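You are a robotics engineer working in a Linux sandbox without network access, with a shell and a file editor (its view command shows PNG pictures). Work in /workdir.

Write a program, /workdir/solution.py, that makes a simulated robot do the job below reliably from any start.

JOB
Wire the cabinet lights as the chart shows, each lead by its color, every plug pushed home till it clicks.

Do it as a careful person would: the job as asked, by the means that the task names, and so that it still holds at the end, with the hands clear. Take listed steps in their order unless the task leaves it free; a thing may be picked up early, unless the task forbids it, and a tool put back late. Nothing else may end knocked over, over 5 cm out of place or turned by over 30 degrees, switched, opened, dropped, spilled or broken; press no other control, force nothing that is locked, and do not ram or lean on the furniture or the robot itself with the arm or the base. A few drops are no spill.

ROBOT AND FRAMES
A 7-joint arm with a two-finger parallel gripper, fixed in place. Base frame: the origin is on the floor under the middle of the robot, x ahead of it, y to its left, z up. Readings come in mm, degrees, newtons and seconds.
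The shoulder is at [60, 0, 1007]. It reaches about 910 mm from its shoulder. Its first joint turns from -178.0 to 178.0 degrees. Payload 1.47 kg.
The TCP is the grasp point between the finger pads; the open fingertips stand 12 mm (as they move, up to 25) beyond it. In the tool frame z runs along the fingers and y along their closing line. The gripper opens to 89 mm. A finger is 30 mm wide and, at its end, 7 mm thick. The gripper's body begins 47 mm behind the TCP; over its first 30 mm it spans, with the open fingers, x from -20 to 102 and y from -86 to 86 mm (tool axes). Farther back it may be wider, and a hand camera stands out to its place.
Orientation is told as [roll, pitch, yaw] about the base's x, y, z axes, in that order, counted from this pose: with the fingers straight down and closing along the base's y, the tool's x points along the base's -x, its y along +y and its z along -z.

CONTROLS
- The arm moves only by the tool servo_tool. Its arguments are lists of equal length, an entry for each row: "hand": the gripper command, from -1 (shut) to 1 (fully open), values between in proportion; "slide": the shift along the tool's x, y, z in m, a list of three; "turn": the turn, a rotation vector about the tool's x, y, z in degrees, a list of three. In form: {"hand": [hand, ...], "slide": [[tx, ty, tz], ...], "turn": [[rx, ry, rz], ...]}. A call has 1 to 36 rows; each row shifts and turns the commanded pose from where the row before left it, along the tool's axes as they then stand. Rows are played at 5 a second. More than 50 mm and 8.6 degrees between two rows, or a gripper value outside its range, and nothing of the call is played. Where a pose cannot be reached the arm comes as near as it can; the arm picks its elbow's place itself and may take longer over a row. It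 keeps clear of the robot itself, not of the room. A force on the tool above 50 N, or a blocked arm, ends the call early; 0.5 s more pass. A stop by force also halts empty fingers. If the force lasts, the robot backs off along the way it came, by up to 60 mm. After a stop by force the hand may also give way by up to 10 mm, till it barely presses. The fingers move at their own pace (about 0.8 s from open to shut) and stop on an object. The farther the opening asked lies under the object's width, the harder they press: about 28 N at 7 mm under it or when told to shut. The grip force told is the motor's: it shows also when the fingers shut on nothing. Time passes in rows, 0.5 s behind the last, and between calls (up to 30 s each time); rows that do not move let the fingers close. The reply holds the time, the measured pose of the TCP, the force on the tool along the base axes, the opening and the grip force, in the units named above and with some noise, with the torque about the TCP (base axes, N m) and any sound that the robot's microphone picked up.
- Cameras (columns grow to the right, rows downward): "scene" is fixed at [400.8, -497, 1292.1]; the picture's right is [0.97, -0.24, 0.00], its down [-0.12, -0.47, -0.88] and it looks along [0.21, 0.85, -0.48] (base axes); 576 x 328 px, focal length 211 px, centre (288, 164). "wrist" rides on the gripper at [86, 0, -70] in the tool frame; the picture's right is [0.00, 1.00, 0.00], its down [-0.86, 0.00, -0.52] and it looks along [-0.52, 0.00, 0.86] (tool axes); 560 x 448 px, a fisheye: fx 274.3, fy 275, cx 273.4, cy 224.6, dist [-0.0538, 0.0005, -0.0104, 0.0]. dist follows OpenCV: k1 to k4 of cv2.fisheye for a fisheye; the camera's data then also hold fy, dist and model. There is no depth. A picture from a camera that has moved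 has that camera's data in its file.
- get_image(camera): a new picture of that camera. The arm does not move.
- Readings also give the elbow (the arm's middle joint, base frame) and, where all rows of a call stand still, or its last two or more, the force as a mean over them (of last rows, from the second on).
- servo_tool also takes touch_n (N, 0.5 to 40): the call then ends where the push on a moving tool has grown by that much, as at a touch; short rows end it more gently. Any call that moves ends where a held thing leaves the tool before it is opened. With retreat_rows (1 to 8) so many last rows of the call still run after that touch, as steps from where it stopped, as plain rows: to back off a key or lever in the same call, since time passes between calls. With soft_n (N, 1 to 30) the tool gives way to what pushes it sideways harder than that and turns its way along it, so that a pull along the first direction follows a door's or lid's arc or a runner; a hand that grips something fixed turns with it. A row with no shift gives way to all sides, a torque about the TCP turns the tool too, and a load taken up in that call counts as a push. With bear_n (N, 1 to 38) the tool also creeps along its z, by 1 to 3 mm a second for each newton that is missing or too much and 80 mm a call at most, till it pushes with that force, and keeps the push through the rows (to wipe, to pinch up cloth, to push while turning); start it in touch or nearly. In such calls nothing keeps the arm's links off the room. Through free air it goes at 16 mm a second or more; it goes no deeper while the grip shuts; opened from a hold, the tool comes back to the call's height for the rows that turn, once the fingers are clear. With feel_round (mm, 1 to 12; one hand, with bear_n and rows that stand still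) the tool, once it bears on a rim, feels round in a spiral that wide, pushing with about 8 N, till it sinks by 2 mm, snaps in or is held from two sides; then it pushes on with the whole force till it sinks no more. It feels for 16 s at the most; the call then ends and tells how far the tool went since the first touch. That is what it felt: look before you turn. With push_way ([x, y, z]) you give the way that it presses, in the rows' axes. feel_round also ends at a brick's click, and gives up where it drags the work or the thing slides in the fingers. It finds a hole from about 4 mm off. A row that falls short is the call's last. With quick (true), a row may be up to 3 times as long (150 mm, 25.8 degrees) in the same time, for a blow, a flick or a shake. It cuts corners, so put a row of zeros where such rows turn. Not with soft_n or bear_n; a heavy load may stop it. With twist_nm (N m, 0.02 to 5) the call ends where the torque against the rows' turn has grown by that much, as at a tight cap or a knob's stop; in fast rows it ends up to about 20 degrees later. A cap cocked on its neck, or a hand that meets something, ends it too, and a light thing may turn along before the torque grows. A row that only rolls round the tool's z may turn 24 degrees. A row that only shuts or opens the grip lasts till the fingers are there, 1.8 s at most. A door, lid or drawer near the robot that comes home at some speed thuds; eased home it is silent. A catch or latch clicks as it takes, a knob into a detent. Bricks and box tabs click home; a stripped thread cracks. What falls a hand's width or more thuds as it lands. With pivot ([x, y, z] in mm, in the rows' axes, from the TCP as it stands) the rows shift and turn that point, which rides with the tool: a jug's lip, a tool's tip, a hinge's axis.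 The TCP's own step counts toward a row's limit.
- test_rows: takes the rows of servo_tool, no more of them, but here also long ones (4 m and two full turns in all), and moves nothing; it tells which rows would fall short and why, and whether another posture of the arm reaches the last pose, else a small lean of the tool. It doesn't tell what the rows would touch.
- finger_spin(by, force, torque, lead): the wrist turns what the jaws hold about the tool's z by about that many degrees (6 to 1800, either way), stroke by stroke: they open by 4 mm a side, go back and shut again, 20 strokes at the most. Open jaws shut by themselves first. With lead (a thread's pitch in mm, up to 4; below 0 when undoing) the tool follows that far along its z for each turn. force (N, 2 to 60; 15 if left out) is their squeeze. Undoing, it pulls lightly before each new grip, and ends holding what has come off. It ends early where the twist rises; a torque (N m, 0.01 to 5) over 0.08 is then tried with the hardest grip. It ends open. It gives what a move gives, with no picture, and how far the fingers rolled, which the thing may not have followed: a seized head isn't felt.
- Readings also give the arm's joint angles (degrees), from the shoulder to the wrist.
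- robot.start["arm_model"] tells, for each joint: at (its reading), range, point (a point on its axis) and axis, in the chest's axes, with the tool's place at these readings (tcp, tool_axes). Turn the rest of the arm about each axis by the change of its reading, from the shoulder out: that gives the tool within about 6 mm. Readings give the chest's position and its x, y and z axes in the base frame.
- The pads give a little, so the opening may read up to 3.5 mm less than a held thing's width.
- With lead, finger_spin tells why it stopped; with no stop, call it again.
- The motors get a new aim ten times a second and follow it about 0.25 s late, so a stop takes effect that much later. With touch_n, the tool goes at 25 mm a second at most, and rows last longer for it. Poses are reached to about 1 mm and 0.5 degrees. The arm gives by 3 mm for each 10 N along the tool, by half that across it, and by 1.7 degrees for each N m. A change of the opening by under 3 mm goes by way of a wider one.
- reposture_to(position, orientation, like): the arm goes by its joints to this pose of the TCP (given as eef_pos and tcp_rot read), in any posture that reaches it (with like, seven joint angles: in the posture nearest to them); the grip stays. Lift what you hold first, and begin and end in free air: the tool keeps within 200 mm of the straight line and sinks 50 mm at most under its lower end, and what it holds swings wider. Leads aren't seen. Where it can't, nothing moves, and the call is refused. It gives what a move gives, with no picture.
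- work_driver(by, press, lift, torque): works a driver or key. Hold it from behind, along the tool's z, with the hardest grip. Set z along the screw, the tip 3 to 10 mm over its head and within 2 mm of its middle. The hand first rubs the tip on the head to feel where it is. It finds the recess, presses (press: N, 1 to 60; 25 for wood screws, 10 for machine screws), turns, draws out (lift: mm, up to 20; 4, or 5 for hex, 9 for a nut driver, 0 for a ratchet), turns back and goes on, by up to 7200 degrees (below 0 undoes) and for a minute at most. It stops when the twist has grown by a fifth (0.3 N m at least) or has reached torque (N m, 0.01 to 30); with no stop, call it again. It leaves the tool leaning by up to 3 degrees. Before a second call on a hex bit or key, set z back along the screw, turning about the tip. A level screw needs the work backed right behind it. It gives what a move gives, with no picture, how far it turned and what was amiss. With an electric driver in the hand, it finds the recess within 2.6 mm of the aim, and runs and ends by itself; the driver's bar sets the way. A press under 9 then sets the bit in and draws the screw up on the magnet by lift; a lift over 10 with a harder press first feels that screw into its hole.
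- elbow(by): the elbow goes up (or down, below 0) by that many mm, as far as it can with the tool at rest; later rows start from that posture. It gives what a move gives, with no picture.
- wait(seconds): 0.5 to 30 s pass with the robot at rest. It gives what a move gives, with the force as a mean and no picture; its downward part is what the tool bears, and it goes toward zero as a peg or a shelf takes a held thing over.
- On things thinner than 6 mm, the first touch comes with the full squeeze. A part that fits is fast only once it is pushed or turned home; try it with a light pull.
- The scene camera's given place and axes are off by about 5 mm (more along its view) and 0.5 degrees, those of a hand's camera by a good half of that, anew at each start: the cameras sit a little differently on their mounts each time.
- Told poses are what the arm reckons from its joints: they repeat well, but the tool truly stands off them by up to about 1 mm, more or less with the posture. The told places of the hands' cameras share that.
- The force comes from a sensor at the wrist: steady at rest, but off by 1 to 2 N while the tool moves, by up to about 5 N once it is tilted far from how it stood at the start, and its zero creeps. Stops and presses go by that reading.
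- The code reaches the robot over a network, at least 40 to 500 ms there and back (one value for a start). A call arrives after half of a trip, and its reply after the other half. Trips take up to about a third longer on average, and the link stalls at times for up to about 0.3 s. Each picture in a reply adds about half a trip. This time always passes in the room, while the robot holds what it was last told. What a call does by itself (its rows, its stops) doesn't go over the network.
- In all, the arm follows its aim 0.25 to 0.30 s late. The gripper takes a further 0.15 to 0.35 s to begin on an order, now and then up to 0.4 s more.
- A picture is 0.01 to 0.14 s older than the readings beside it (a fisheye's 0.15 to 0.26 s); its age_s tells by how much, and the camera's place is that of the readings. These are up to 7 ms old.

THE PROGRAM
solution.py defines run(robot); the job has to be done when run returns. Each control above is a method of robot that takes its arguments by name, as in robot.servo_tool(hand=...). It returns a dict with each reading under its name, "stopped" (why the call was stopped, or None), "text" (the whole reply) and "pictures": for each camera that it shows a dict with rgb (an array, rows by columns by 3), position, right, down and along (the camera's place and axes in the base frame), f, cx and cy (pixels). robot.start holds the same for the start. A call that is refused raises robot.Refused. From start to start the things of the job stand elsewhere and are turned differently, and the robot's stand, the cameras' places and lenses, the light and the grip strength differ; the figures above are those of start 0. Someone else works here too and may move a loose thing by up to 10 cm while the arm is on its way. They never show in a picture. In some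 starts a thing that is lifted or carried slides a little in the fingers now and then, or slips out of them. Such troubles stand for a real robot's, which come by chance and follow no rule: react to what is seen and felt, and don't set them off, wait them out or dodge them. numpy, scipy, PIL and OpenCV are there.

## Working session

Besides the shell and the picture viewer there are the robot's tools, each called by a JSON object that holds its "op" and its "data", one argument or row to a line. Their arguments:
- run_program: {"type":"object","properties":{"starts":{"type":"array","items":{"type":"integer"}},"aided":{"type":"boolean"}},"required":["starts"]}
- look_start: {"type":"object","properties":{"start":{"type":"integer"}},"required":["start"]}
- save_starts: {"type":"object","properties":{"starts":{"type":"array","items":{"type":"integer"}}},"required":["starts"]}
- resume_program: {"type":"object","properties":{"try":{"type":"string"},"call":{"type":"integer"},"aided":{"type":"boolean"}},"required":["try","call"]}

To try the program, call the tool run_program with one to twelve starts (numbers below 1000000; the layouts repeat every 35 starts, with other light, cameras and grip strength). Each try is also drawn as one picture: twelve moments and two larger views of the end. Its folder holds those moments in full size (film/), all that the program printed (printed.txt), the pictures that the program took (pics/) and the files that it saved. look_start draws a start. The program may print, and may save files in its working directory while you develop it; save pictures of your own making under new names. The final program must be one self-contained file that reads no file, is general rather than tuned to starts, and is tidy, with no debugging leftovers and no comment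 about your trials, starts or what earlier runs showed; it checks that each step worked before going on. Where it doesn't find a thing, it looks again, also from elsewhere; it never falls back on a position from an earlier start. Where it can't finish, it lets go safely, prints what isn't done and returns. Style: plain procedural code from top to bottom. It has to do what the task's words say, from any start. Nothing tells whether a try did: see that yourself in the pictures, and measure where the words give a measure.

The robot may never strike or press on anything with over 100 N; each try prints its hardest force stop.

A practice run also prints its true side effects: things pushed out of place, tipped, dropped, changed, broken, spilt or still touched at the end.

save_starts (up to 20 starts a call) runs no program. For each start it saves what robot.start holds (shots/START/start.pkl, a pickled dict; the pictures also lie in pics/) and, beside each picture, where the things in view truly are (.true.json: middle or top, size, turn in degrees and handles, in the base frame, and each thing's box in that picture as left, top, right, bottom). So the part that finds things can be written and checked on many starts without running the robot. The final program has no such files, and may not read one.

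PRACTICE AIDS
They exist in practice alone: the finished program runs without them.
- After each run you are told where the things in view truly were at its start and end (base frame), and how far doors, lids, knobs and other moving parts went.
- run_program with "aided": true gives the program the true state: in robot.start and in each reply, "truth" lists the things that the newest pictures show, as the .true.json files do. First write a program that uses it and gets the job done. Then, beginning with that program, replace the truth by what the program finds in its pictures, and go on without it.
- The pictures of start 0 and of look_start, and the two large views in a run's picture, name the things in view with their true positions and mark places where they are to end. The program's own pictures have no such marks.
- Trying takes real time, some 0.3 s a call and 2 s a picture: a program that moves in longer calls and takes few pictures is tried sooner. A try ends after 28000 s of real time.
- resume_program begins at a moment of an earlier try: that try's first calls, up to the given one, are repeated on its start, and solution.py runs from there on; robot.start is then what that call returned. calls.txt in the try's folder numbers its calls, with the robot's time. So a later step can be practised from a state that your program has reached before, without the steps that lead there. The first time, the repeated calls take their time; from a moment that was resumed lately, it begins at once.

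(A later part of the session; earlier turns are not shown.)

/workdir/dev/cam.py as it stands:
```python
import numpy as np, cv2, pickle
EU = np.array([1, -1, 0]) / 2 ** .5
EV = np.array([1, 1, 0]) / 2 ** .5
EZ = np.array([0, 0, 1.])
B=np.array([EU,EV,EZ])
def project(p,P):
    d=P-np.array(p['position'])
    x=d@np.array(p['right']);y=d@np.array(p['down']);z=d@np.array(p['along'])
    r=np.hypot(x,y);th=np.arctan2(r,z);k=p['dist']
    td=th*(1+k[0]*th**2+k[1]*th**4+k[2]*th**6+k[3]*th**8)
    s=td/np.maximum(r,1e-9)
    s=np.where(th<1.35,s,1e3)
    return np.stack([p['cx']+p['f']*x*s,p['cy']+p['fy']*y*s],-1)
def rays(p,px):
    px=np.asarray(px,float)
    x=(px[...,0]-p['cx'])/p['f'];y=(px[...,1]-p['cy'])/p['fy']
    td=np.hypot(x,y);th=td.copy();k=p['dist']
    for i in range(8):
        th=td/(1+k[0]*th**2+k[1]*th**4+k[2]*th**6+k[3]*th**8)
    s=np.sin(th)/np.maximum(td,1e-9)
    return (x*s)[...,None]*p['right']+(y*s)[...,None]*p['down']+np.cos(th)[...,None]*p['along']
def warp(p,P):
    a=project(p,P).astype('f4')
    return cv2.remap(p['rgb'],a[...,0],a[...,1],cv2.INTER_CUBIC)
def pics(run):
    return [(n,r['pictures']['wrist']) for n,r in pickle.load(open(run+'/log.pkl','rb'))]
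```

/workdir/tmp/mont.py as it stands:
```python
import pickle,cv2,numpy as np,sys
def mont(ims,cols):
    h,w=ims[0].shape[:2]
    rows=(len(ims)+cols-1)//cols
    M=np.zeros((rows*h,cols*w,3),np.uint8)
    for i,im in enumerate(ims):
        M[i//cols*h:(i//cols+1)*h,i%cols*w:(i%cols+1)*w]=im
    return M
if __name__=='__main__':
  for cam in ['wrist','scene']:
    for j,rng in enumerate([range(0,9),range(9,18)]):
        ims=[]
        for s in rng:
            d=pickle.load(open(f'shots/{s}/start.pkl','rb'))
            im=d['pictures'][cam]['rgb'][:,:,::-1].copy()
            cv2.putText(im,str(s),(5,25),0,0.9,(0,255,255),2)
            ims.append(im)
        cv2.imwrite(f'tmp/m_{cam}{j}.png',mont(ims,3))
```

```bash
cd /workdir && cat > dev/data.py <<'E'
import pickle,numpy as np
ST=[0,1,2,3,4,5,6,7,9,11,14,21]
def load(s): return [(n,r) for n,r in pickle.load(open(f'/workdir/runs/006_start{s}/log.pkl','rb'))]
def pics(s): return [r['pictures']['wrist'] for n,r in load(s) if n!='last']
E
cat > tmp/v.py <<'E'
import sys; sys.path.insert(0,'dev');sys.path.insert(0,'tmp')
import cv2,data
from mont import mont
ims=[]
for s in data.ST:
    P=data.pics(s)
    ims.append(P[9]['rgb'][240:340,90:460,::-1])
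ims2=[data.pics(s)[1]['rgb'][:,:,::-1] for s in [1,5,11]]
import numpy as np
A=mont(ims,4);Bm=mont(ims2,3)
A=cv2.resize(A,(Bm.shape[1],int(A.shape[0]*Bm.shape[1]/A.shape[1])))
cv2.imwrite('tmp/show.png',np.vstack([A,Bm]))
E
python3 tmp/v.py
```

```text
(no output)
```

View /workdir/tmp/show.png

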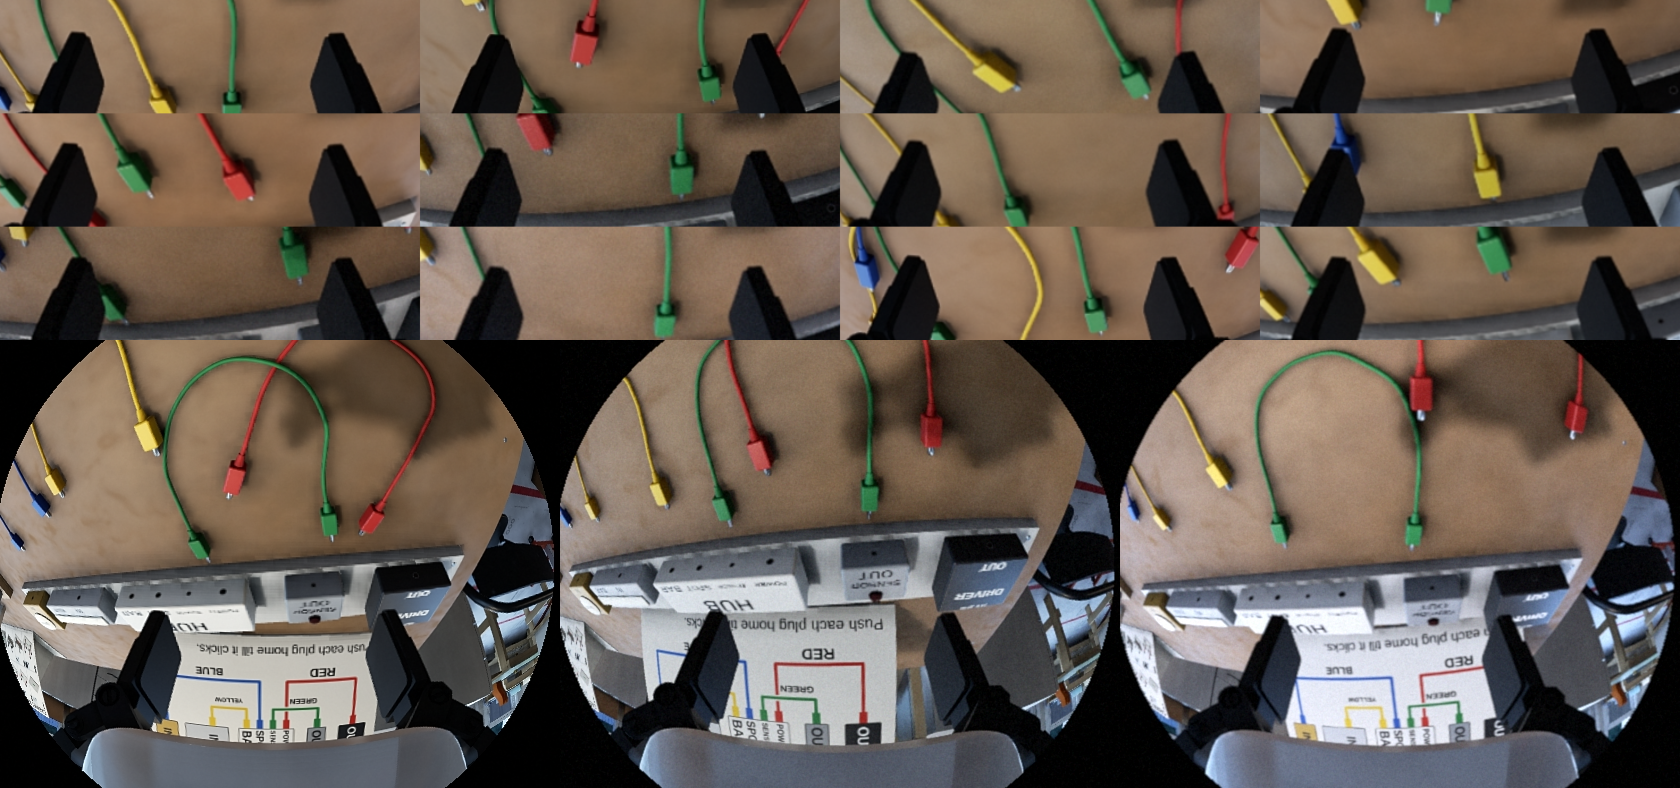

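```bash
cd /workdir && cat > tmp/col.py <<'E'
import sys; sys.path.insert(0,'dev');sys.path.insert(0,'tmp')
from cam import *
import data,collections
C=collections.defaultdict(list)
for s in data.ST:
    for n,r in data.load(s)[:11]:
        p=r['pictures']['wrist']
        for t in r['truth']:
            if 'plug' in t['name'] and 'box' in t:
                c=np.array(t['centre']); a=np.radians(t['yaw']+90); ax=np.array([np.cos(a),np.sin(a),0]); sd=np.cross(ax,EZ)
                if np.linalg.norm(c-p['position'])>330: continue
                for nm,P in [(t['name'],c+[0,0,7]),(t['name'],c+[0,0,0]-ax*12),(t['name']+' cable',c-ax*30),('table',c+sd*22-[0,0,7]),('table',c-sd*22-[0,0,7])]:
                    x,y=project(p,P)
                    if 0<x<559 and 0<y<255 and np.hypot(x-273,y-224)<265: C[nm].append(p['rgb'][int(round(y)),int(round(x))])
np.set_printoptions(suppress=True,precision=2,linewidth=150)
for k,v in C.items():
    v=np.array(v,'u1'); h=cv2.cvtColor((v/255).astype('f4')[None],cv2.COLOR_RGB2HSV)[0]
    H=(h[:,0]+60)%360-60
    q=[0.5,3,50,97,99.5]
    print(k,len(v),'H',np.percentile(H,q).round(),'S',np.percentile(h[:,1],q),'V',np.percentile(h[:,2],q))
E
python3 tmp/col.py
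```

```text
(no output)
```

```bash
cd /workdir && python3 - <<'E'
import sys; sys.path.insert(0,'dev')
import data
print(data.load(0)[1][1]['truth'][:3])
E
sed -i "s/ and 'box' in t:/:/" tmp/col.py; python3 tmp/col.py
```

```text
[{'name': 'red lead', 'centre': [200.0, 539.0, 743.0], 'corners': [[224.0, 481.0, 742.0], [298.0, 579.0, 747.0], [183.0, 644.0, 747.0], [137.0, 530.0, 742.0]], 'top_z': 747.0}, {'name': 'red plug', 'centre': [193.0, 662.0, 747.0], 'size': [14.0, 14.0, 46.0], 'yaw': -29.0, 'tilt': 90, 'foot_top_z': [740.0, 754.0]}, {'name': 'red plug', 'centre': [308.0, 597.0, 747.0], 'size': [14.0, 14.0, 46.0], 'yaw': -29.0, 'tilt': 90, 'foot_top_z': [740.0, 754.0]}]
green plug 230 H [ 85. 119. 138. 152. 159.] S [0.26 0.33 0.59 0.95 1.  ] V [0.07 0.12 0.44 0.66 0.72]
green plug cable 113 H [ 26.  29. 115. 143. 145.] S [0.12 0.2  0.45 0.69 0.76] V [0.1  0.12 0.37 0.56 0.59]
table 795 H [  2.  19.  28. 132. 218.] S [0.14 0.23 0.38 0.56 0.71] V [0.08 0.15 0.48 0.77 0.94]
yellow plug 225 H [33. 39. 48. 54. 55.] S [0.27 0.37 0.73 1.   1.  ] V [0.2  0.25 0.73 0.96 1.  ]
yellow plug cable 112 H [24. 26. 44. 51. 52.] S [0.24 0.34 0.6  0.82 0.85] V [0.26 0.31 0.64 0.87 0.9 ]
blue plug 112 H [214. 215. 222. 230. 237.] S [0.27 0.38 0.62 1.   1.  ] V [0.14 0.2  0.69 0.9  0.97]
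blue plug cable 61 H [-58. -46. 224. 261. 266.] S [0.08 0.08 0.45 0.81 0.84] V [0.21 0.28 0.51 0.64 0.7 ]
red plug 189 H [-8. -3.  1.  6. 13.] S [0.39 0.46 0.75 0.91 0.98] V [0.2  0.27 0.57 0.78 0.84]
red plug cable 95 H [-1.  0.  3. 25. 29.] S [0.28 0.31 0.7  0.87 0.91] V [0.18 0.26 0.51 0.71 0.73]
```

```bash
cd /workdir && cat > tmp/col2.py <<'E'
import sys; sys.path.insert(0,'dev');sys.path.insert(0,'tmp')
from cam import *
import data,collections
np.set_printoptions(suppress=True,precision=2,linewidth=170)
for s in data.ST:
    T=[];Y=[];R=[]
    for n,r in data.load(s)[:11]:
        p=r['pictures']['wrist']
        h=cv2.cvtColor(cv2.GaussianBlur(p['rgb'].astype('f4')/255,(0,0),0.7),cv2.COLOR_RGB2HSV); h[...,0]=(h[...,0]+60)%360-60
        def samp(P):
            xy=project(p,P.reshape(-1,3)).round().astype(int); x,y=xy.T
            ok=(y>0)&(y<255)&(np.hypot(x-273,y-224)<265)
            return h[y[ok],x[ok]]
        U,V=np.meshgrid(np.arange(-250,450,3.),np.arange(400,560,3.))
        T.append(samp(U[...,None]*EU+V[...,None]*EV+740*EZ))
        for t in r['truth']:
            if t['name'] in('yellow plug','red plug'):
                c=np.array(t['centre'])
                if np.linalg.norm(c-p['position'])>330: continue
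                g=np.mgrid[-2:3,-2:3,-2:3].reshape(3,-1).T
                (Y if 'y' in t['name'] else R).append(samp(c+g))
    T,Y,R=map(np.vstack,(T,Y,R))
    print(s,'tabH',np.percentile(T[:,0],[4,15,50,85]).round(),'S',np.percentile(T[:,1],[5,50,90]),'yelH',np.percentile(Y[:,0],[3,50,97]).round(),'S',np.percentile(Y[:,1],[3,50]),'redH',np.percentile(R[:,0],[3,50,97]).round(),np.percentile(R[:,1],[3,50]))
E
python3 tmp/col2.py
```

```text
0 tabH [21. 26. 28. 30.] S [0.2  0.37 0.46] yelH [42. 50. 51.] S [0.46 0.7 ] redH [-4.  0.  2.] [0.64 0.73]
1 tabH [21. 28. 30. 31.] S [0.22 0.38 0.48] yelH [40. 47. 52.] S [0.52 0.74] redH [-2.  1.  4.] [0.5  0.67]
2 tabH [24. 29. 31. 34.] S [0.15 0.32 0.42] yelH [35. 47. 54.] S [0.56 0.78] redH [-1.  0.  3.] [0.67 0.77]
3 tabH [24. 26. 28. 29.] S [0.25 0.4  0.49] yelH [43. 49. 50.] S [0.5  0.62] redH [0. 2. 6.] [0.5  0.75]
4 tabH [17. 26. 27. 29.] S [0.24 0.42 0.51] yelH [37. 44. 48.] S [0.54 0.72] redH [1. 2. 3.] [0.68 0.76]
5 tabH [18. 26. 29. 31.] S [0.17 0.34 0.44] yelH [41. 51. 53.] S [0.5  0.63] redH [-3.  1.  4.] [0.42 0.67]
6 tabH [23. 28. 30. 31.] S [0.19 0.36 0.45] yelH [43. 51. 52.] S [0.49 0.7 ] redH [-8. -2.  3.] [0.57 0.67]
7 tabH [24. 28. 30. 33.] S [0.15 0.33 0.44] yelH [40. 53. 55.] S [0.56 0.69] redH [-2. -0.  2.] [0.6  0.68]
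9 tabH [21. 25. 27. 29.] S [0.22 0.4  0.5 ] yelH [40. 48. 51.] S [0.5  0.59] redH [-1.  1.  5.] [0.55 0.73]
11 tabH [10. 20. 26. 28.] S [0.14 0.31 0.4 ] yelH [38. 45. 52.] S [0.53 0.86] redH [-2. -0.  2.] [0.45 0.74]
14 tabH [17. 22. 26. 28.] S [0.18 0.35 0.45] yelH [44. 49. 51.] S [0.43 0.69] redH [-4. -0.  3.] [0.6  0.65]
21 tabH [23. 27. 29. 31.] S [0.19 0.36 0.46] yelH [45. 52. 53.] S [0.5  0.67] redH [-2. -0.  4.] [0.53 0.7 ]
```

```bash
cd /workdir && cat > dev/p1_head.py <<'E'
"""Wire the cabinet lights: plug each coloured lead into the sockets that the chart gives it.

Lengths are in mm, angles in degrees.  The bench frame has its origin on the bench top, under
the middle of the hub's front face: u runs along the row of sockets, v into them, z up.
"""
from itertools import combinations
from types import SimpleNamespace

import cv2
import numpy as np
from scipy.optimize import least_squares
from scipy.spatial.transform import Rotation

# The strip of devices: its sockets from left to right, each with its place along u.
SOCKETS = {"driver OUT": -270.0, "sensor OUT": -155.0, "hub POWER": -60.0, "hub SENSOR": -20.0,
           "hub SPOT": 20.0, "hub BAR": 60.0, "bar IN": 165.0, "spot IN": 320.0}
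SOCKET_HEIGHT = 36.0

# The leads: hue range and least saturation of each colour, and the length of its plugs' pins.
COLORS = {"red": (-25, 11, 0.42), "green": (85, 178, 0.25),
          "yellow": (38, 70, 0.42), "blue": (205, 255, 0.36)}
PIN = {"red": 10.0, "green": 14.0, "yellow": 10.0, "blue": 10.0}
PLUG_WIDTH = 14.0
PLUG_LENGTH = 26.0

UP = np.array([0.0, 0.0, 1.0])
FINGERS_DOWN = np.diag([-1.0, 1.0, -1.0])


E
cat > dev/p2_cam.py <<'E'
# ---------------------------------------------------------------- the wrist camera

def mounted(picture, mount):
    """The picture with its camera put where it truly sits (mount: shift and tilt, camera axes)."""
    axes = np.array([picture["right"], picture["down"], picture["along"]]).T
    tilt = Rotation.from_rotvec(mount[3:], degrees=True).as_matrix()
    return dict(picture, eye=picture["position"] + axes @ mount[:3], axes=axes @ tilt)


def lens_stretch(view, angle):
    return 1 + sum(k * angle ** (2 * i + 2) for i, k in enumerate(view["dist"]))


def project(view, points):
    """Pixels at which points of the base frame show; far outside where they don't."""
    local = (points - view["eye"]) @ view["axes"]
    radius = np.maximum(np.hypot(local[..., 0], local[..., 1]), 1e-9)
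    angle = np.arctan2(radius, local[..., 2])
    scale = np.where(angle < 1.25, angle * lens_stretch(view, angle), 9.0) / radius
    return local[..., :2] * scale[..., None] * [view["f"], view["fy"]] + [view["cx"], view["cy"]]


def rays(view, pixels):
    """Unit lines of sight through pixels, in the base frame."""
    flat = (np.asarray(pixels, float) - [view["cx"], view["cy"]]) / [view["f"], view["fy"]]
    radius = np.maximum(np.linalg.norm(flat, axis=-1, keepdims=True), 1e-9)
    angle = radius
    for _ in range(6):
        angle = radius / lens_stretch(view, angle)
    return np.concatenate([flat / radius * np.sin(angle), np.cos(angle)], -1) @ view["axes"].T


def sample(view, image, points, outside=0):
    """Values of an image of this view at a grid of points."""
    pixels = project(view, points).astype(np.float32)
    return cv2.remap(image, pixels[..., 0], pixels[..., 1], cv2.INTER_NEAREST, borderValue=outside)


def disc(diameter):
    return cv2.getStructuringElement(cv2.MORPH_ELLIPSE, (diameter, diameter))


E
cat > tmp/fing.py <<'E'
import sys; sys.path.insert(0,'dev');sys.path.insert(0,'tmp')
import data,numpy as np,cv2
exec(open('dev/p1_head.py').read()+open('dev/p2_cam.py').read())
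from mont import mont
ims=[]
for s in data.ST:
    P=data.pics(s)
    g=np.sort(np.array([p['rgb'].max(2) for p in P[:6]]),0)[-2]
    ims.append(cv2.resize(np.hstack([g[255:345,125:195],g[255:345,355:425]]),None,fx=3,fy=3,interpolation=cv2.INTER_CUBIC)[...,None].repeat(3,2))
cv2.imwrite('tmp/show.png',mont(ims,4))
E
python3 tmp/fing.py
```

```text
(no output)
```

View /workdir/tmp/show.png

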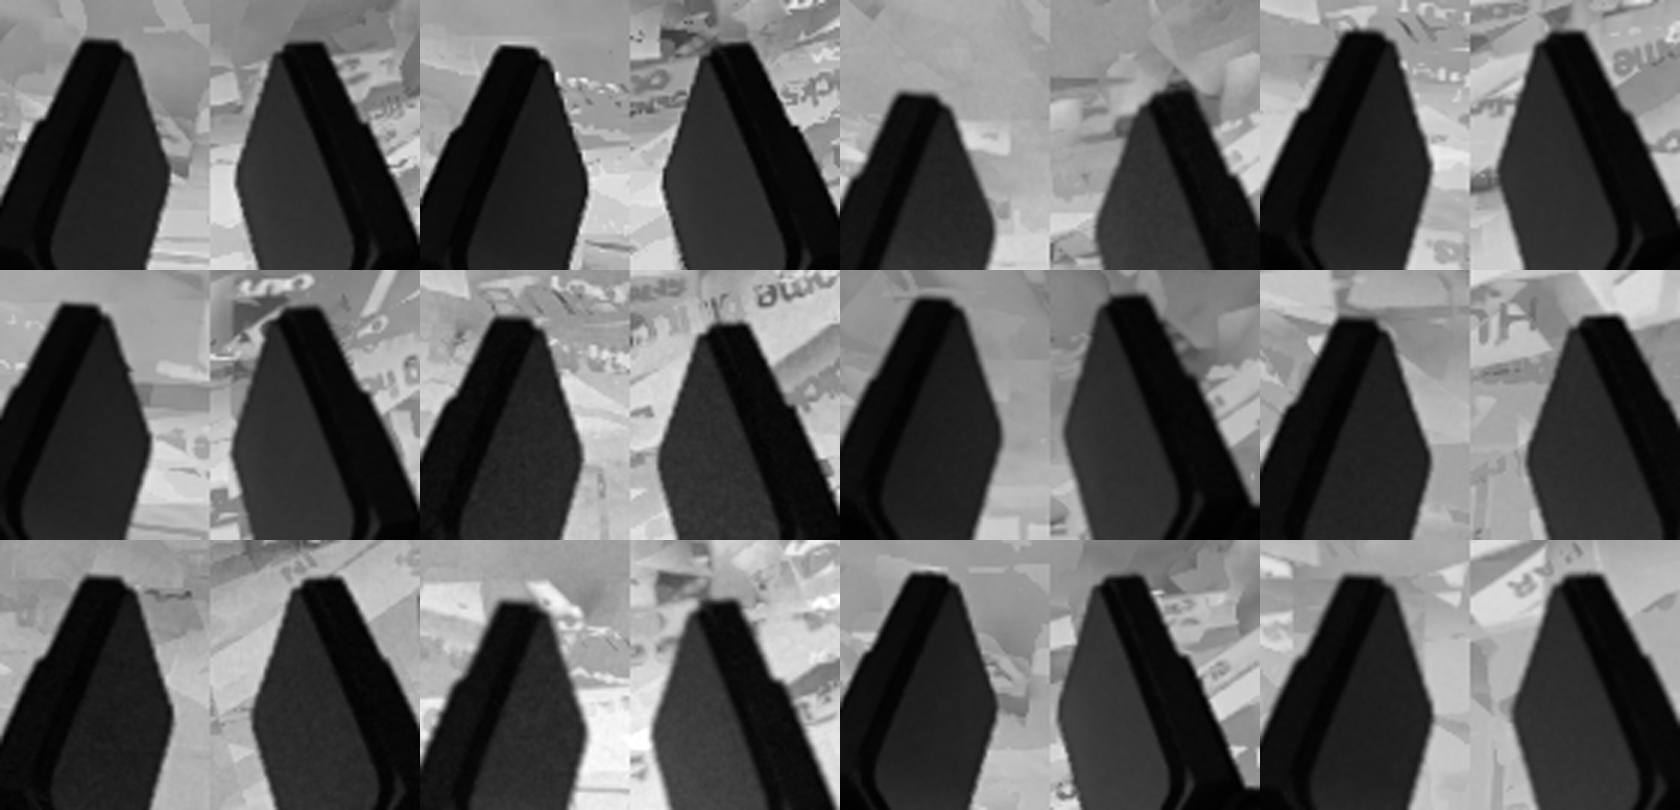

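```bash
cd /workdir && cat > dev/p3_strip.py <<'E'
# ---------------------------------------------------------------- finding the strip

def fingertip_pixels(pictures):
    """Where the two open fingertips show: they alone stay dark in every picture."""
    zoom = 4
    bright = np.sort([p["rgb"].max(axis=2) for p in pictures], axis=0)[-2].astype(np.float32)
    found = []
    for corner in ([105, 230], [340, 230]):
        patch = bright[corner[1]:corner[1] + 100, corner[0]:corner[0] + 105]
        patch = cv2.resize(patch, None, fx=zoom, fy=zoom, interpolation=cv2.INTER_CUBIC)
        dark = (patch < 0.5 * np.median(patch)).astype(np.uint8)
        _, parts, stats, _ = cv2.connectedComponentsWithStats(
            cv2.morphologyEx(dark, cv2.MORPH_OPEN, disc(3 * zoom)))
        finger = parts == 1 + np.argmax(stats[1:, cv2.CC_STAT_AREA])
        top = np.argmax(finger.sum(axis=1) > 6 * zoom)
        column = np.nonzero(finger[top + 3 * zoom:top + 18 * zoom])[1].mean()
        found.append((np.array([column + 0.5, top]) / zoom - 0.5) + corner)
    return np.array(found)


def dark_spots(picture, most=120):
    """Pixels of the clearest small, round, dark spots."""
    gray = picture["rgb"].max(axis=2).astype(np.float32)
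    score = np.zeros_like(gray)
    for sigma in (1.2, 1.8, 2.7):
        soft = cv2.GaussianBlur(gray, (0, 0), sigma)
        xx, yy, xy = (cv2.Sobel(soft, -1, dx, dy, scale=0.25) for dx, dy in ((2, 0), (0, 2), (1, 1)))
        weakest_bend = (xx + yy) / 2 - np.hypot((xx - yy) / 2, xy)
        score = np.maximum(score, weakest_bend * sigma ** 2 / (cv2.GaussianBlur(gray, (0, 0), 5) + 25))
    score = cv2.GaussianBlur(score, (0, 0), 0.8)
    peaks = (score == cv2.dilate(score, disc(7))) & (score > 0.025)
    rows, columns = np.nonzero(peaks[1:-1, 1:-1])
    spots = []
    for k in np.argsort(-score[rows + 1, columns + 1])[:most]:
        near = score[rows[k]:rows[k] + 3, columns[k]:columns[k] + 3]
        fine = [(c - a) / (2 * (2 * b - a - c) + 1e-9) for a, b, c in (near[1], near[:, 1])]
        spots.append([columns[k] + 1 + fine[0], rows[k] + 1 + fine[1]])
    return np.array(spots).reshape(-1, 2)


def bench_axes(heading):
    c, s = np.cos(np.radians(heading)), np.sin(np.radians(heading))
    return np.array([[s, -c, 0.0], [c, s, 0.0], UP])


def socket_points(strip):
    """The sockets' mouths in the base frame; strip holds the bench frame's origin and heading."""
    local = np.array([[u, 0.0, SOCKET_HEIGHT] for u in SOCKETS.values()])
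    return strip[:3] + local @ bench_axes(strip[3])


def match_sockets(view, strip, tolerance):
    """Pairs of socket number and the dark spot at its place in this view."""
    gaps = np.linalg.norm(project(view, socket_points(strip))[:, None] - view["spots"], axis=2)
    return [(k, view["spots"][gap.argmin()]) for k, gap in enumerate(gaps)
            if gap.size and gap.min() < tolerance]


def guess_strips(view):
    """Strip poses for which this view shows the hub's four sockets, the best supported first."""
    sight = rays(view, view["spots"])
    sight = sight[sight[:, 2] < -0.2]
    flat = sight / -sight[:, 2:]
    guesses = []
    for a, b in combinations(flat, 2):
        if np.cross(b - a, a)[2] < 0:
            a, b = b, a
        drop = (SOCKETS["hub BAR"] - SOCKETS["hub POWER"]) / np.linalg.norm(b - a)
        if 80 < drop < 400:
            origin = view["eye"] + drop * (a + b) / 2 - SOCKET_HEIGHT * UP
            strip = np.append(origin, np.degrees(np.arctan2(b[0] - a[0], a[1] - b[1])))
            if {2, 3, 4, 5} <= {k for k, _ in match_sockets(view, strip, 1.5)}:
                guesses.append((len(match_sockets(view, strip, 4.0)), strip))
    return [strip for _, strip in sorted(guesses, key=lambda guess: -guess[0])]


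def fit_strip(pictures, strip, mount, tips):
    """Fit the strip's pose and the camera's mount to the sockets and fingertips in all pictures."""
    in_tool = dict(pictures[0], **CAMERA_IN_TOOL)
    for tolerance in (6.0, 3.0, 1.8):
        matches = [match_sockets(mounted(p, mount), strip, tolerance) for p in pictures]

        def errors(x):
            points = socket_points(x[:4])
            seen = [project(mounted(p, x[4:]), points)[k] - spot
                    for p, pairs in zip(pictures, matches) for k, spot in pairs]
            fingers = 2 * (project(mounted(in_tool, x[4:]), FINGERTIPS) - tips)
            return np.concatenate(seen + [fingers.ravel(), x[4:7] / 6, x[7:] / 0.6])

        x = least_squares(errors, np.concatenate([strip, mount]), loss="soft_l1").x
        strip, mount = x[:4], x[4:]
    return strip, mount, [k for pairs in matches for k, _ in pairs]


E
cat > tmp/st.py <<'E'
import sys,time; sys.path.insert(0,'dev');sys.path.insert(0,'tmp')
import data,numpy as np,cv2
exec(open('dev/p1_head.py').read()+open('dev/p2_cam.py').read()+open('dev/p3_strip.py').read())
np.set_printoptions(suppress=True,precision=2,linewidth=170)
C=[]
for s in data.ST:
    for n,r in data.load(s)[10:]:
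        if n=='last': last=r
        else: p=r['pictures']['wrist']
    R=Rotation.from_euler('xyz',last['tcp_rot'],degrees=True).as_matrix()@FINGERS_DOWN
    C.append(np.r_[R.T@(p['position']-last['eef_pos']),R.T@p['right'],R.T@p['down'],R.T@p['along']])
print(np.round(np.mean(C,0),4).tolist(),np.std(C,0))
c=np.mean(C,0)
CAMERA_IN_TOOL=dict(position=c[:3],right=c[3:6],down=c[6:9],along=c[9:])
T=np.array([fingertip_pixels(data.pics(s)[:9]) for s in data.ST]); print(T.reshape(-1,4))
v=mounted(dict(p,**CAMERA_IN_TOOL),np.zeros(6))
d=rays(v,T.mean(0)); FINGERTIPS=v['eye']+d*((15-v['eye'][0])/d[:,:1]); print(FINGERTIPS)
for s in data.ST:
    t0=time.time()
    P=[dict(p,spots=dark_spots(p)) for p in data.pics(s)[:9]]
    tips=fingertip_pixels(P)
    G=[guess_strips(mounted(p,np.zeros(6))) for p in P[:3]]
    g=[x[0] for x in G if x]
    st,m,ks=fit_strip(P,g[0],np.zeros(6),tips)
    print(s,[len(x) for x in G],np.array([(st[0]-st[1])/2**.5,(st[0]+st[1])/2**.5,st[2],st[3]]),m,np.bincount(ks,minlength=8),round(time.time()-t0,1))
E
python3 tmp/st.py
```

```text
[86.2337, -0.1016, -70.3094, -0.0001, 1.0, 0.0, -0.8561, -0.0001, -0.5168, -0.5168, -0.0001, 0.8561] [0.79 0.55 0.16 0.   0.   0.   0.   0.   0.   0.   0.   0.  ]
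[[158.57 268.   385.76 268.75]
 [157.59 270.25 388.65 269.5 ]
 [151.04 286.   395.06 285.5 ]
 [159.55 265.25 386.55 265.25]
 [151.27 266.25 384.98 267.75]
 [155.82 270.75 387.43 272.5 ]
 [156.03 264.25 381.06 263.25]
 [157.25 271.25 398.52 270.  ]
 [159.4  267.25 392.27 267.5 ]
 [157.75 275.5  384.12 275.25]
 [154.21 266.   378.92 266.5 ]
 [159.1  267.   392.48 266.5 ]]
[[ 15.   -49.53  10.83]
 [ 15.    48.17  10.88]]
0 [1, 1, 3] [ 30.11 683.45 740.15  44.99] [-0.08 -0.58 -2.25 -0.45  0.05 -0.08] [1 4 7 8 8 9 8 5] 0.7
1 [1, 1, 1] [131.78 634.79 739.95  44.87] [-0.26 -0.49 -0.06 -0.25 -0.03  0.22] [1 7 9 9 9 8 6 2] 0.8
2 [0, 1, 2] [ 80.14 683.27 740.65  45.04] [-0.76 -5.36  7.21  0.03  0.21  0.15] [1 3 8 6 9 9 5 3] 0.7
3 [0, 1, 1] [130.25 586.9  741.37  45.01] [ 0.    0.55 -2.74 -0.51 -0.16  0.1 ] [1 6 8 7 8 7 6 1] 0.7
4 [0, 1, 1] [181.03 633.73 739.39  44.96] [ 2.06  1.38  0.91  0.03 -0.04 -0.07] [2 8 9 5 7 4 6 1] 0.7
5 [0, 1, 1] [130.3  585.37 739.97  44.99] [-0.32 -1.15  0.17 -0.21  0.21 -0.38] [2 7 8 8 8 7 6 1] 0.7
6 [1, 1, 2] [ 80.78 683.07 739.25  44.95] [ 1.84  1.67 -3.77 -0.23  0.06  0.37] [1 3 8 9 9 9 3 3] 0.8
7 [1, 1, 0] [-19.74 584.9  739.8   44.91] [-2.58 -0.63  5.24 -0.6   0.01  0.29] [1 5 6 8 8 8 8 3] 0.7
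9 [1, 1, 2] [ 81.18 584.23 739.96  44.96] [-1.64  0.94  0.55 -0.1  -0.05 -0.06] [1 6 8 8 8 8 6 2] 0.9
11 [0, 1, 1] [130.57 635.03 739.93  44.94] [ 0.46 -3.46 -2.28 -0.34  0.11  0.12] [1 6 8 6 8 6 5 2] 0.8
14 [1, 1, 2] [ 30.51 684.25 740.45  44.92] [ 2.64  0.21 -3.8  -0.39  0.07 -0.08] [1 3 6 8 9 9 7 5] 0.8
21 [1, 1, 1] [ 30.93 583.88 739.78  44.91] [-1.46  0.83  0.83 -0.32 -0.1   0.08] [1 5 8 8 8 8 6 3] 0.8
```

```bash
cd /workdir && cat > tmp/st2.py <<'E'
import sys,time,pickle; sys.path.insert(0,'dev');sys.path.insert(0,'tmp')
import data,numpy as np,cv2
exec(open('dev/p1_head.py').read()+open('dev/p2_cam.py').read()+open('dev/p3_strip.py').read())
np.set_printoptions(suppress=True,precision=2,linewidth=170)
CAMERA_IN_TOOL=dict(position=np.array([86.2,0,-70.3]),right=[0,1,0],down=[-0.8561,0,-0.5168],along=[-0.5168,0,0.8561])
FINGERTIPS=np.array([[15,-48.85,10.85],[15,48.85,10.85]])
D=[]
for s in data.ST:
    P=[dict(p,spots=dark_spots(p)) for p in data.pics(s)[:9]]
    tips=fingertip_pixels(P)
    g=[x[0] for x in [guess_strips(mounted(p,np.zeros(6))) for p in P[:3]] if x]
    D.append((P,tips,g[0]))
def go(x,show=False):
    global FINGERTIPS
    FINGERTIPS=np.array([[x[0],-x[1],x[2]],[x[0],x[1],x[2]]])
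    E=[];out={}
    for s,(P,tips,g) in zip(data.ST,D):
        st,m,ks=fit_strip(P,g,np.zeros(6),tips)
        u,v=(st[0]-st[1])/2**.5,(st[0]+st[1])/2**.5
        E.append([(u-30+25)%50-25,(v-35+25)%50-25,st[2]-740,st[3]-45,*m]); out[s]=(st,m)
    pickle.dump(out,open('tmp/strips.pkl','wb'))
    E=np.array(E); print(x,E.mean(0),E.std(0))
    return E.mean(0)
x=np.array([15,48.85,10.85]);e=go(x)
x=x+[e[1],0,e[2]]; e=go(x)
go(x+[0,0.3,0])
go(x)
# residual of each socket in the face plane
out=pickle.load(open('tmp/strips.pkl','rb'));R={k:[] for k in range(8)}
for s,(P,tips,g) in zip(data.ST,D):
    st,m=out[s];A=bench_axes(st[3])
    for p in P[6:]:
        v=mounted(p,m)
        for k,px in match_sockets(v,st,2.5):
            d=A@rays(v,px);o=A@(v['eye']-st[:3]);q=o-d*o[1]/d[1]
            R[k].append([q[0],q[2]])
for k in R: print(k,len(R[k]),np.mean(R[k],0) if R[k] else 0,np.std(R[k],0) if R[k] else 0)
E
python3 tmp/st2.py
```

```text
[15.   48.85 10.85] [ 0.1  -0.47  0.06 -0.    0.51 -0.53 -0.04 -0.28  0.04  0.02] [0.49 1.04 0.54 0.05 1.5  1.97 3.26 0.19 0.11 0.2 ]
[14.53 48.85 10.91] [ 0.21 -0.07  0.09 -0.02  0.52 -0.15  0.16 -0.27  0.04  0.03] [0.5  1.03 0.54 0.05 1.5  1.97 3.26 0.19 0.11 0.2 ]
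[14.53 49.15 10.91] [ 0.08 -0.53  0.46  0.    0.51 -0.25 -0.37 -0.27  0.05  0.02] [0.49 1.04 0.54 0.05 1.51 1.98 3.28 0.19 0.11 0.2 ]
[14.53 48.85 10.91] [ 0.21 -0.07  0.09 -0.02  0.52 -0.15  0.16 -0.27  0.04  0.03] [0.5  1.03 0.54 0.05 1.5  1.97 3.26 0.19 0.11 0.2 ]
0 13 [-270.22   36.13] [0.23 0.33]
1 22 [-155.05   36.04] [0.23 0.24]
2 25 [-60.48  36.14] [0.88 0.3 ]
3 25 [-20.08  36.  ] [0.24 0.25]
4 30 [19.73 35.99] [0.65 0.29]
5 28 [59.8  36.14] [0.38 0.21]
6 23 [164.87  36.24] [0.37 0.35]
7 8 [319.99  36.29] [0.2  0.29]
```

```bash
cd /workdir && cat > dev/p4_plugs.py <<'E'
# ---------------------------------------------------------------- finding plugs

def color_labels(picture):
    """For each pixel the number of the lead colour that it shows (from 1), else 0."""
    soft = cv2.GaussianBlur(picture["rgb"].astype(np.float32), (0, 0), 0.6)
    hue, saturation, value = cv2.split(cv2.cvtColor(soft, cv2.COLOR_RGB2HSV))
    hue = (hue + 60) % 360 - 60
    labels = np.zeros(hue.shape, np.uint8)
    for number, (low, high, least) in enumerate(COLORS.values(), 1):
        labels[(hue > low) & (hue < high) & (saturation > least) & (saturation * value > 11)] = number
    return labels


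def label_of(color):
    return list(COLORS).index(color) + 1


def hidden_by_gripper(view, mount, opening):
    """Pixels that may show the gripper or the rim of the lens, not the room."""
    in_tool = mounted(dict(view, **CAMERA_IN_TOOL), mount)
    rows, columns = np.indices(view["rgb"].shape[:2])
    sight = rays(in_tool, np.stack([columns, rows], axis=-1))
    step = sight / np.maximum(-sight[..., :1], 1e-3)
    near, far = (in_tool["eye"] + step * (in_tool["eye"][0] - x) for x in (15, -15))
    tip = 14 if opening > 80 else 26
    fingers = (near[..., 2] < tip) & (np.abs(far[..., 1]) > opening / 2 - 1)
    return fingers | (near[..., 2] < -30) | (sight @ in_tool["axes"][:, 2] < 0.5)


def plug_axes(heading, pitch=0.0):
    """Rows: along the plug toward its pin, to its left, and up."""
    return Rotation.from_euler("yz", [-pitch, heading], degrees=True).as_matrix().T


def box_gap(eye, sight, centre, axes, half):
    """By how much lines of sight miss a box; below 0 where they pass through it."""
    o, d = axes @ (eye - centre), sight @ axes.T
    return np.max([(np.abs(o[i] * d[:, j] - o[j] * d[:, i]) - half[i] * np.abs(d[:, j])
                    - half[j] * np.abs(d[:, i])) / (np.hypot(d[:, i], d[:, j]) + 1e-9)
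                   for i, j in ((0, 1), (0, 2), (1, 2))], axis=0)


def plug_outline(patch, pose):
    """How far each pixel of a patch is covered by a plug at pose (x, y, z, heading, pitch)."""
    centre, axes = pose[:3], plug_axes(*pose[3:])
    body = np.array([PLUG_LENGTH, PLUG_WIDTH, PLUG_WIDTH]) / 2 - 1.2
    gap = np.min([box_gap(patch.eye, patch.sight, centre, axes, body) - 1.2,
                  box_gap(patch.eye, patch.sight, centre - 18 * axes[0], axes, [4, 1, 1]) - 2.0,
                  box_gap(patch.eye, patch.sight, centre - 30 * axes[0], axes, [9, 1, 1]) - 1.0], axis=0)
    return 0.5 - 0.5 * np.tanh(gap / patch.pixel)


def plug_patch(view, color, centre):
    """The pixels round a point that can tell about a plug of this colour."""
    distance = np.linalg.norm(centre - view["eye"])
    middle = project(view, centre)
    rows, columns = np.indices(view["labels"].shape)
    near = np.hypot(columns - middle[0], rows - middle[1]) < 30 * view["f"] / distance
    own = view["labels"] == label_of(color)
    covered = cv2.dilate((view["labels"] * ~own).astype(np.uint8), disc(3)) > 0
    use = near & ~view["hidden"] & (own | ~covered)
    return SimpleNamespace(eye=view["eye"], sight=rays(view, np.stack([columns[use], rows[use]], -1)),
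                           own=own[use].astype(float), pixel=distance / view["f"])


def fit_plug(views, color, centre):
    """Fit a plug's outline near a point; None if no plug of this colour shows there."""
    patches = [plug_patch(view, color, centre) for view in views]
    if any(patch.own.sum() * patch.pixel ** 2 < 100 for patch in patches):
        return None

    def errors(pose, blur=1.0):
        misses = [plug_outline(SimpleNamespace(**dict(vars(p), pixel=p.pixel * blur)), pose) - p.own
                  for p in patches]
        stiffness = 0.6 if len(patches) > 1 else 6.0
        return np.concatenate(misses + [[stiffness * (pose[2] - centre[2]), 0.4 * stiffness * pose[4]]])

    starts = [np.append(centre, [heading, 0.0]) for heading in range(0, 360, 15)]
    first = min(starts, key=lambda pose: np.sum(errors(pose, 2.0) ** 2))
    fits = []
    for pose in (first, first + [0, 0, 0, 180, 0]):
        for blur in (2.5, 1.0):
            fit = least_squares(errors, pose, args=(blur,), x_scale=[1, 1, 1, 4, 4], max_nfev=12)
            pose = fit.x
        fits.append(fit)
    pose = min(fits, key=lambda fit: fit.cost).x
    outlines = [plug_outline(patch, pose) for patch in patches]
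    match = min(np.minimum(o, p.own).sum() / np.maximum(o, p.own).sum() for o, p in zip(outlines, patches))
    if match < 0.5:
        return None
    return SimpleNamespace(color=color, centre=pose[:3], heading=pose[3], pitch=pose[4], match=match)


def bench_grid(bench, us, vs, z):
    u, v = np.meshgrid(us, vs)
    return bench.origin + np.stack([u, v, np.full_like(u, z)], axis=-1) @ bench.axes


def plugs_in_view(view, bench):
    """The plugs that this view shows in front of the strip."""
    cell = 1.5
    u, v, _ = bench.axes @ (view["eye"] - bench.origin)
    grid = bench_grid(bench, np.arange(u - 300, u + 300, cell), np.arange(v - 150, -2, cell), PLUG_WIDTH / 2)
    labels = sample(view, view["labels"] * ~view["hidden"], grid)
    plugs = []
    for color in COLORS:
        mask = cv2.morphologyEx((labels == label_of(color)).astype(np.uint8), cv2.MORPH_CLOSE, disc(3))
        blobs = cv2.morphologyEx(mask, cv2.MORPH_OPEN, disc(7))
        count, parts, stats, _ = cv2.connectedComponentsWithStats(cv2.dilate(blobs, disc(5)))
        for k in range(1, count):
            if stats[k, cv2.CC_STAT_AREA] * cell ** 2 < 2200:
                plugs.append(fit_plug([view], color, grid[parts == k].mean(axis=0)))
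    return [plug for plug in plugs if plug]


E
cat > tmp/pf.py <<'E'
import sys,time,pickle; sys.path.insert(0,'dev');sys.path.insert(0,'tmp')
import data,numpy as np,cv2
exec(''.join(open('dev/'+f).read() for f in ['p1_head.py','p2_cam.py','p3_strip.py','p4_plugs.py']))
np.set_printoptions(suppress=True,precision=2,linewidth=170)
CAMERA_IN_TOOL=dict(position=np.array([86.2,0,-70.3]),right=[0,1,0],down=[-0.8561,0,-0.5168],along=[-0.5168,0,0.8561])
out=pickle.load(open('tmp/strips.pkl','rb'));E=[];t0=time.time();n=0
for s in data.ST:
    st,m=out[s]; bench=SimpleNamespace(origin=st[:3],axes=bench_axes(st[3]))
    L=data.load(s)
    T={(t['name'],tuple(t['centre'])):t for n_,r in L for t in r['truth'] if 'plug' in t['name']}
    seen=set()
    for i in [3,4,5,9]:
        v=mounted(L[i][1]['pictures']['wrist'],m); v['labels']=color_labels(v); v['hidden']=hidden_by_gripper(v,m,88.8);n+=1
        for p in plugs_in_view(v,bench):
            k=min((k for k in T if p.color in k[0]),key=lambda k:np.linalg.norm(k[1]-p.centre)); t=T[k]
            ax=plug_axes(t['yaw']+90); e=ax@(p.centre-k[1])+[2*(p.color=='green'),0,0]; dh=(p.heading-t['yaw']-90+180)%360-180
            d=np.linalg.norm(p.centre-v['eye'])
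            if np.abs(e).max()>3 or abs(dh)>8: print(s,i,p.color,e,round(dh),round(p.match,2),round(d),project(v,p.centre).round())
            else:
                E.append([*e,dh,p.match,d])
                if i<9: seen.add(k)
    print(s,len(seen),len(T))
E=np.array(E);print((time.time()-t0)/n)
for a,b in[(0,220),(220,320),(320,600)]:
    x=E[(E[:,5]>a)&(E[:,5]<b)];print(len(x),x.mean(0),x.std(0),x[:,4].min())
E
python3 tmp/pf.py
```

```text
0 3 red [-333.56 -207.61    0.16] -6 0.6 300 [370.  20.]
0 4 red [-318.73  -75.36    0.18] 166 0.53 288 [330.  20.]
0 4 red [-251.91  -16.19    0.17] 141 0.54 387 [478.  45.]
0 5 red [-296.35   56.04    0.19] -13 0.54 276 [296.  75.]
0 5 red [-388.8  -202.62    0.17] -176 0.58 375 [82. 33.]
0 5 yellow [ 1.01 -3.46  0.16] -7 0.74 422 [ 83. 220.]
0 8 8
1 4 red [-88.52 186.98  -0.04] -66 0.64 449 [503. 182.]
1 4 yellow [ 0.71 -3.21 -0.05] -4 0.78 346 [120. 182.]
1 5 red [-243.39  -41.11   -0.03] 22 0.69 274 [271.  62.]
1 5 red [-141.94  202.29   -0.02] 112 0.54 371 [354. 261.]
1 9 yellow [ 4.58 -7.79 -0.04] -15 0.65 296 [ 41. 256.]
1 8 8
2 3 red [-295.35 -144.22    0.65] 168 0.59 285 [343.   7.]
2 3 green [-3.   -1.05  0.65] 1 0.81 412 [509. 106.]
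2 3 blue [-322.05  133.72    0.64] 45 0.5 278 [242.   4.]
2 4 red [-263.72  -15.2     0.65] 173 0.55 273 [315.  23.]
2 5 red [-269.73  -10.44    0.66] 173 0.55 264 [287.  59.]
2 5 red [-21.42 176.06   0.65] 73 0.55 399 [389. 281.]
2 8 8
3 4 red [  48.68 -357.88    1.41] -136 0.56 389 [67. 51.]
3 4 red [3.27 1.87 1.42] 2 0.83 290 [366.  74.]
3 4 yellow [ 3.31 -0.94  1.42] 0 0.83 289 [239. 154.]
3 4 yellow [ 4.05 -3.64  1.39] -9 0.71 343 [138. 193.]
3 4 blue [2.29 3.82 1.39] -1 0.77 365 [ 84. 143.]
3 5 red [1.09 3.15 1.41] -1 0.82 295 [176. 119.]
3 5 red [-50.74 144.81   1.42] 119 0.52 368 [360. 255.]
3 5 green [-1.03  5.53  1.4 ] -2 0.72 410 [ 48. 116.]
3 5 yellow [-145.06  -16.51    1.41] -154 0.51 379 [75. 42.]
3 9 red [3.09 1.46 1.42] 1 0.9 155 [378. 109.]
3 9 red [-70.08  -1.08   1.41] 177 0.5 250 [527. 126.]
3 9 yellow [ 3.12 -1.71  1.35] -2 0.86 192 [162. 241.]
3 9 blue [ 2.67 -1.24  1.41] 48 0.72 320 [  5. 201.]
3 7 8
4 3 red [-314.36 -208.17   -0.58] -8 0.56 336 [135. 178.]
4 3 red [-244.09   51.9    -0.59] -36 0.52 288 [311.   9.]
4 3 yellow [-0.31 -4.17 -0.59] -6 0.71 352 [273. 261.]
4 4 red [ 90.04 226.54  -0.57] -103 0.52 420 [487. 188.]
4 4 yellow [-0.61 -3.15 -0.58] -2 0.77 353 [119. 192.]
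4 5 red [-175.6   183.33   -0.59] 169 0.66 276 [262.  55.]
4 5 red [ 51.61 250.56  -0.57] -104 0.53 345 [311. 252.]
4 7 8
5 4 red [-241.12 -183.4     0.02] -171 0.55 388 [67. 47.]
5 5 red [ 42.12 307.98   0.01] -80 0.61 393 [389. 263.]
5 5 red [ 38.01 225.     0.02] -88 0.53 350 [340. 248.]
5 7 8
6 3 red [-349.23 -163.28   -0.75] 163 0.58 299 [341.   9.]
6 4 red [-309.79  -35.76   -0.75] 167 0.54 287 [316.  25.]
6 4 red [-250.91   26.43   -0.76] 146 0.55 380 [469.  41.]
6 5 red [-306.67  -31.62   -0.74] 168 0.55 279 [286.  58.]
6 5 red [-378.34 -165.7    -0.76] -172 0.51 388 [74. 38.]
6 9 yellow [ 3.4  -3.62 -0.76] -7 0.85 289 [186. 344.]
6 8 8
7 3 yellow [-134.74  -19.96   -0.13] -160 0.5 330 [427.  17.]
7 3 blue [-199.54   -8.53   -0.12] 44 0.76 283 [236.   0.]
7 4 red [ -51.48 -427.77   -0.12] -154 0.55 363 [85. 31.]
7 5 red [-121.55  -25.86   -0.13] 12 0.66 279 [326.  28.]
7 9 red [ 5.4   4.98 -0.12] -92 0.76 225 [514. 113.]
7 8 8
9 4 red [-262.43 -360.18    0.02] -170 0.55 381 [73. 44.]
9 4 yellow [ 0.86 -4.14 -0.  ] -8 0.7 356 [ 96. 154.]
9 5 red [34.76 99.32  0.02] 79 0.61 383 [378. 261.]
9 5 green [ 0.63 -3.63  0.01] -10 0.64 415 [ 67. 190.]
9 5 yellow [-58.48   8.19   0.01] 7 0.58 377 [66. 96.]
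9 9 red [ 2.7  -1.03  0.02] -144 0.75 302 [538. 196.]
9 9 green [ 0.67 -4.84  0.01] 5 0.83 233 [184. 308.]
9 8 8
11 3 red [ -83.91 -414.44   -0.07] 12 0.53 327 [142. 169.]
11 3 red [-101.56 -148.23   -0.07] -11 0.68 291 [322.   4.]
11 3 red [ 0.87  0.46 -0.06] 10 0.84 370 [463.  38.]
11 3 blue [ 4.11 -2.68 -0.06] -7 0.68 397 [169. 272.]
11 4 red [-139.63 -292.75   -0.06] -166 0.5 378 [67. 64.]
11 5 red [-260.36  175.7    -0.07] 173 0.52 363 [465.  56.]
11 5 red [ 55.99 225.95  -0.05] 86 0.54 398 [383. 271.]
11 5 red [ 57.73 146.31  -0.06] -84 0.51 358 [336. 257.]
11 5 green [ 3.39  0.65 -0.07] -7 0.64 444 [ 54. 198.]
11 7 8
14 3 red [ -72.84 -274.06    0.45] -158 0.59 301 [357.   6.]
14 4 red [-113.57 -146.54    0.47] 26 0.52 287 [333.  37.]
14 4 red [   7.53 -387.6     0.46] 27 0.62 343 [101. 118.]
14 5 red [-216.02  -48.42    0.48] -153 0.54 278 [300.  59.]
14 5 red [-102.27 -296.03    0.46] -137 0.58 375 [81. 36.]
14 9 green [-0.62 -3.08  0.45] 15 0.85 279 [177. 336.]
14 8 8
21 3 red [-170.82 -552.01   -0.14] -168 0.55 348 [ 91. 101.]
21 3 red [-107.04 -535.26   -0.15] 17 0.61 324 [125. 130.]
21 5 red [-210.65   -5.31   -0.17] 6 0.61 280 [316.  28.]
21 8 8
0.6458777586619059
23 [  0.69  -0.57   0.08  -0.21   0.86 197.46] [ 0.94  0.74  0.48  0.89  0.05 16.03] 0.6961264708568072
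70 [  0.54  -0.57   0.15  -0.3    0.81 291.44] [ 1.05  0.96  0.52  1.81  0.04 24.2 ] 0.6478317671043702
140 [ -0.12  -0.52   0.04  -0.86   0.79 372.31] [ 1.11  0.95  0.48  2.34  0.05 36.29] 0.5522188365062656
```

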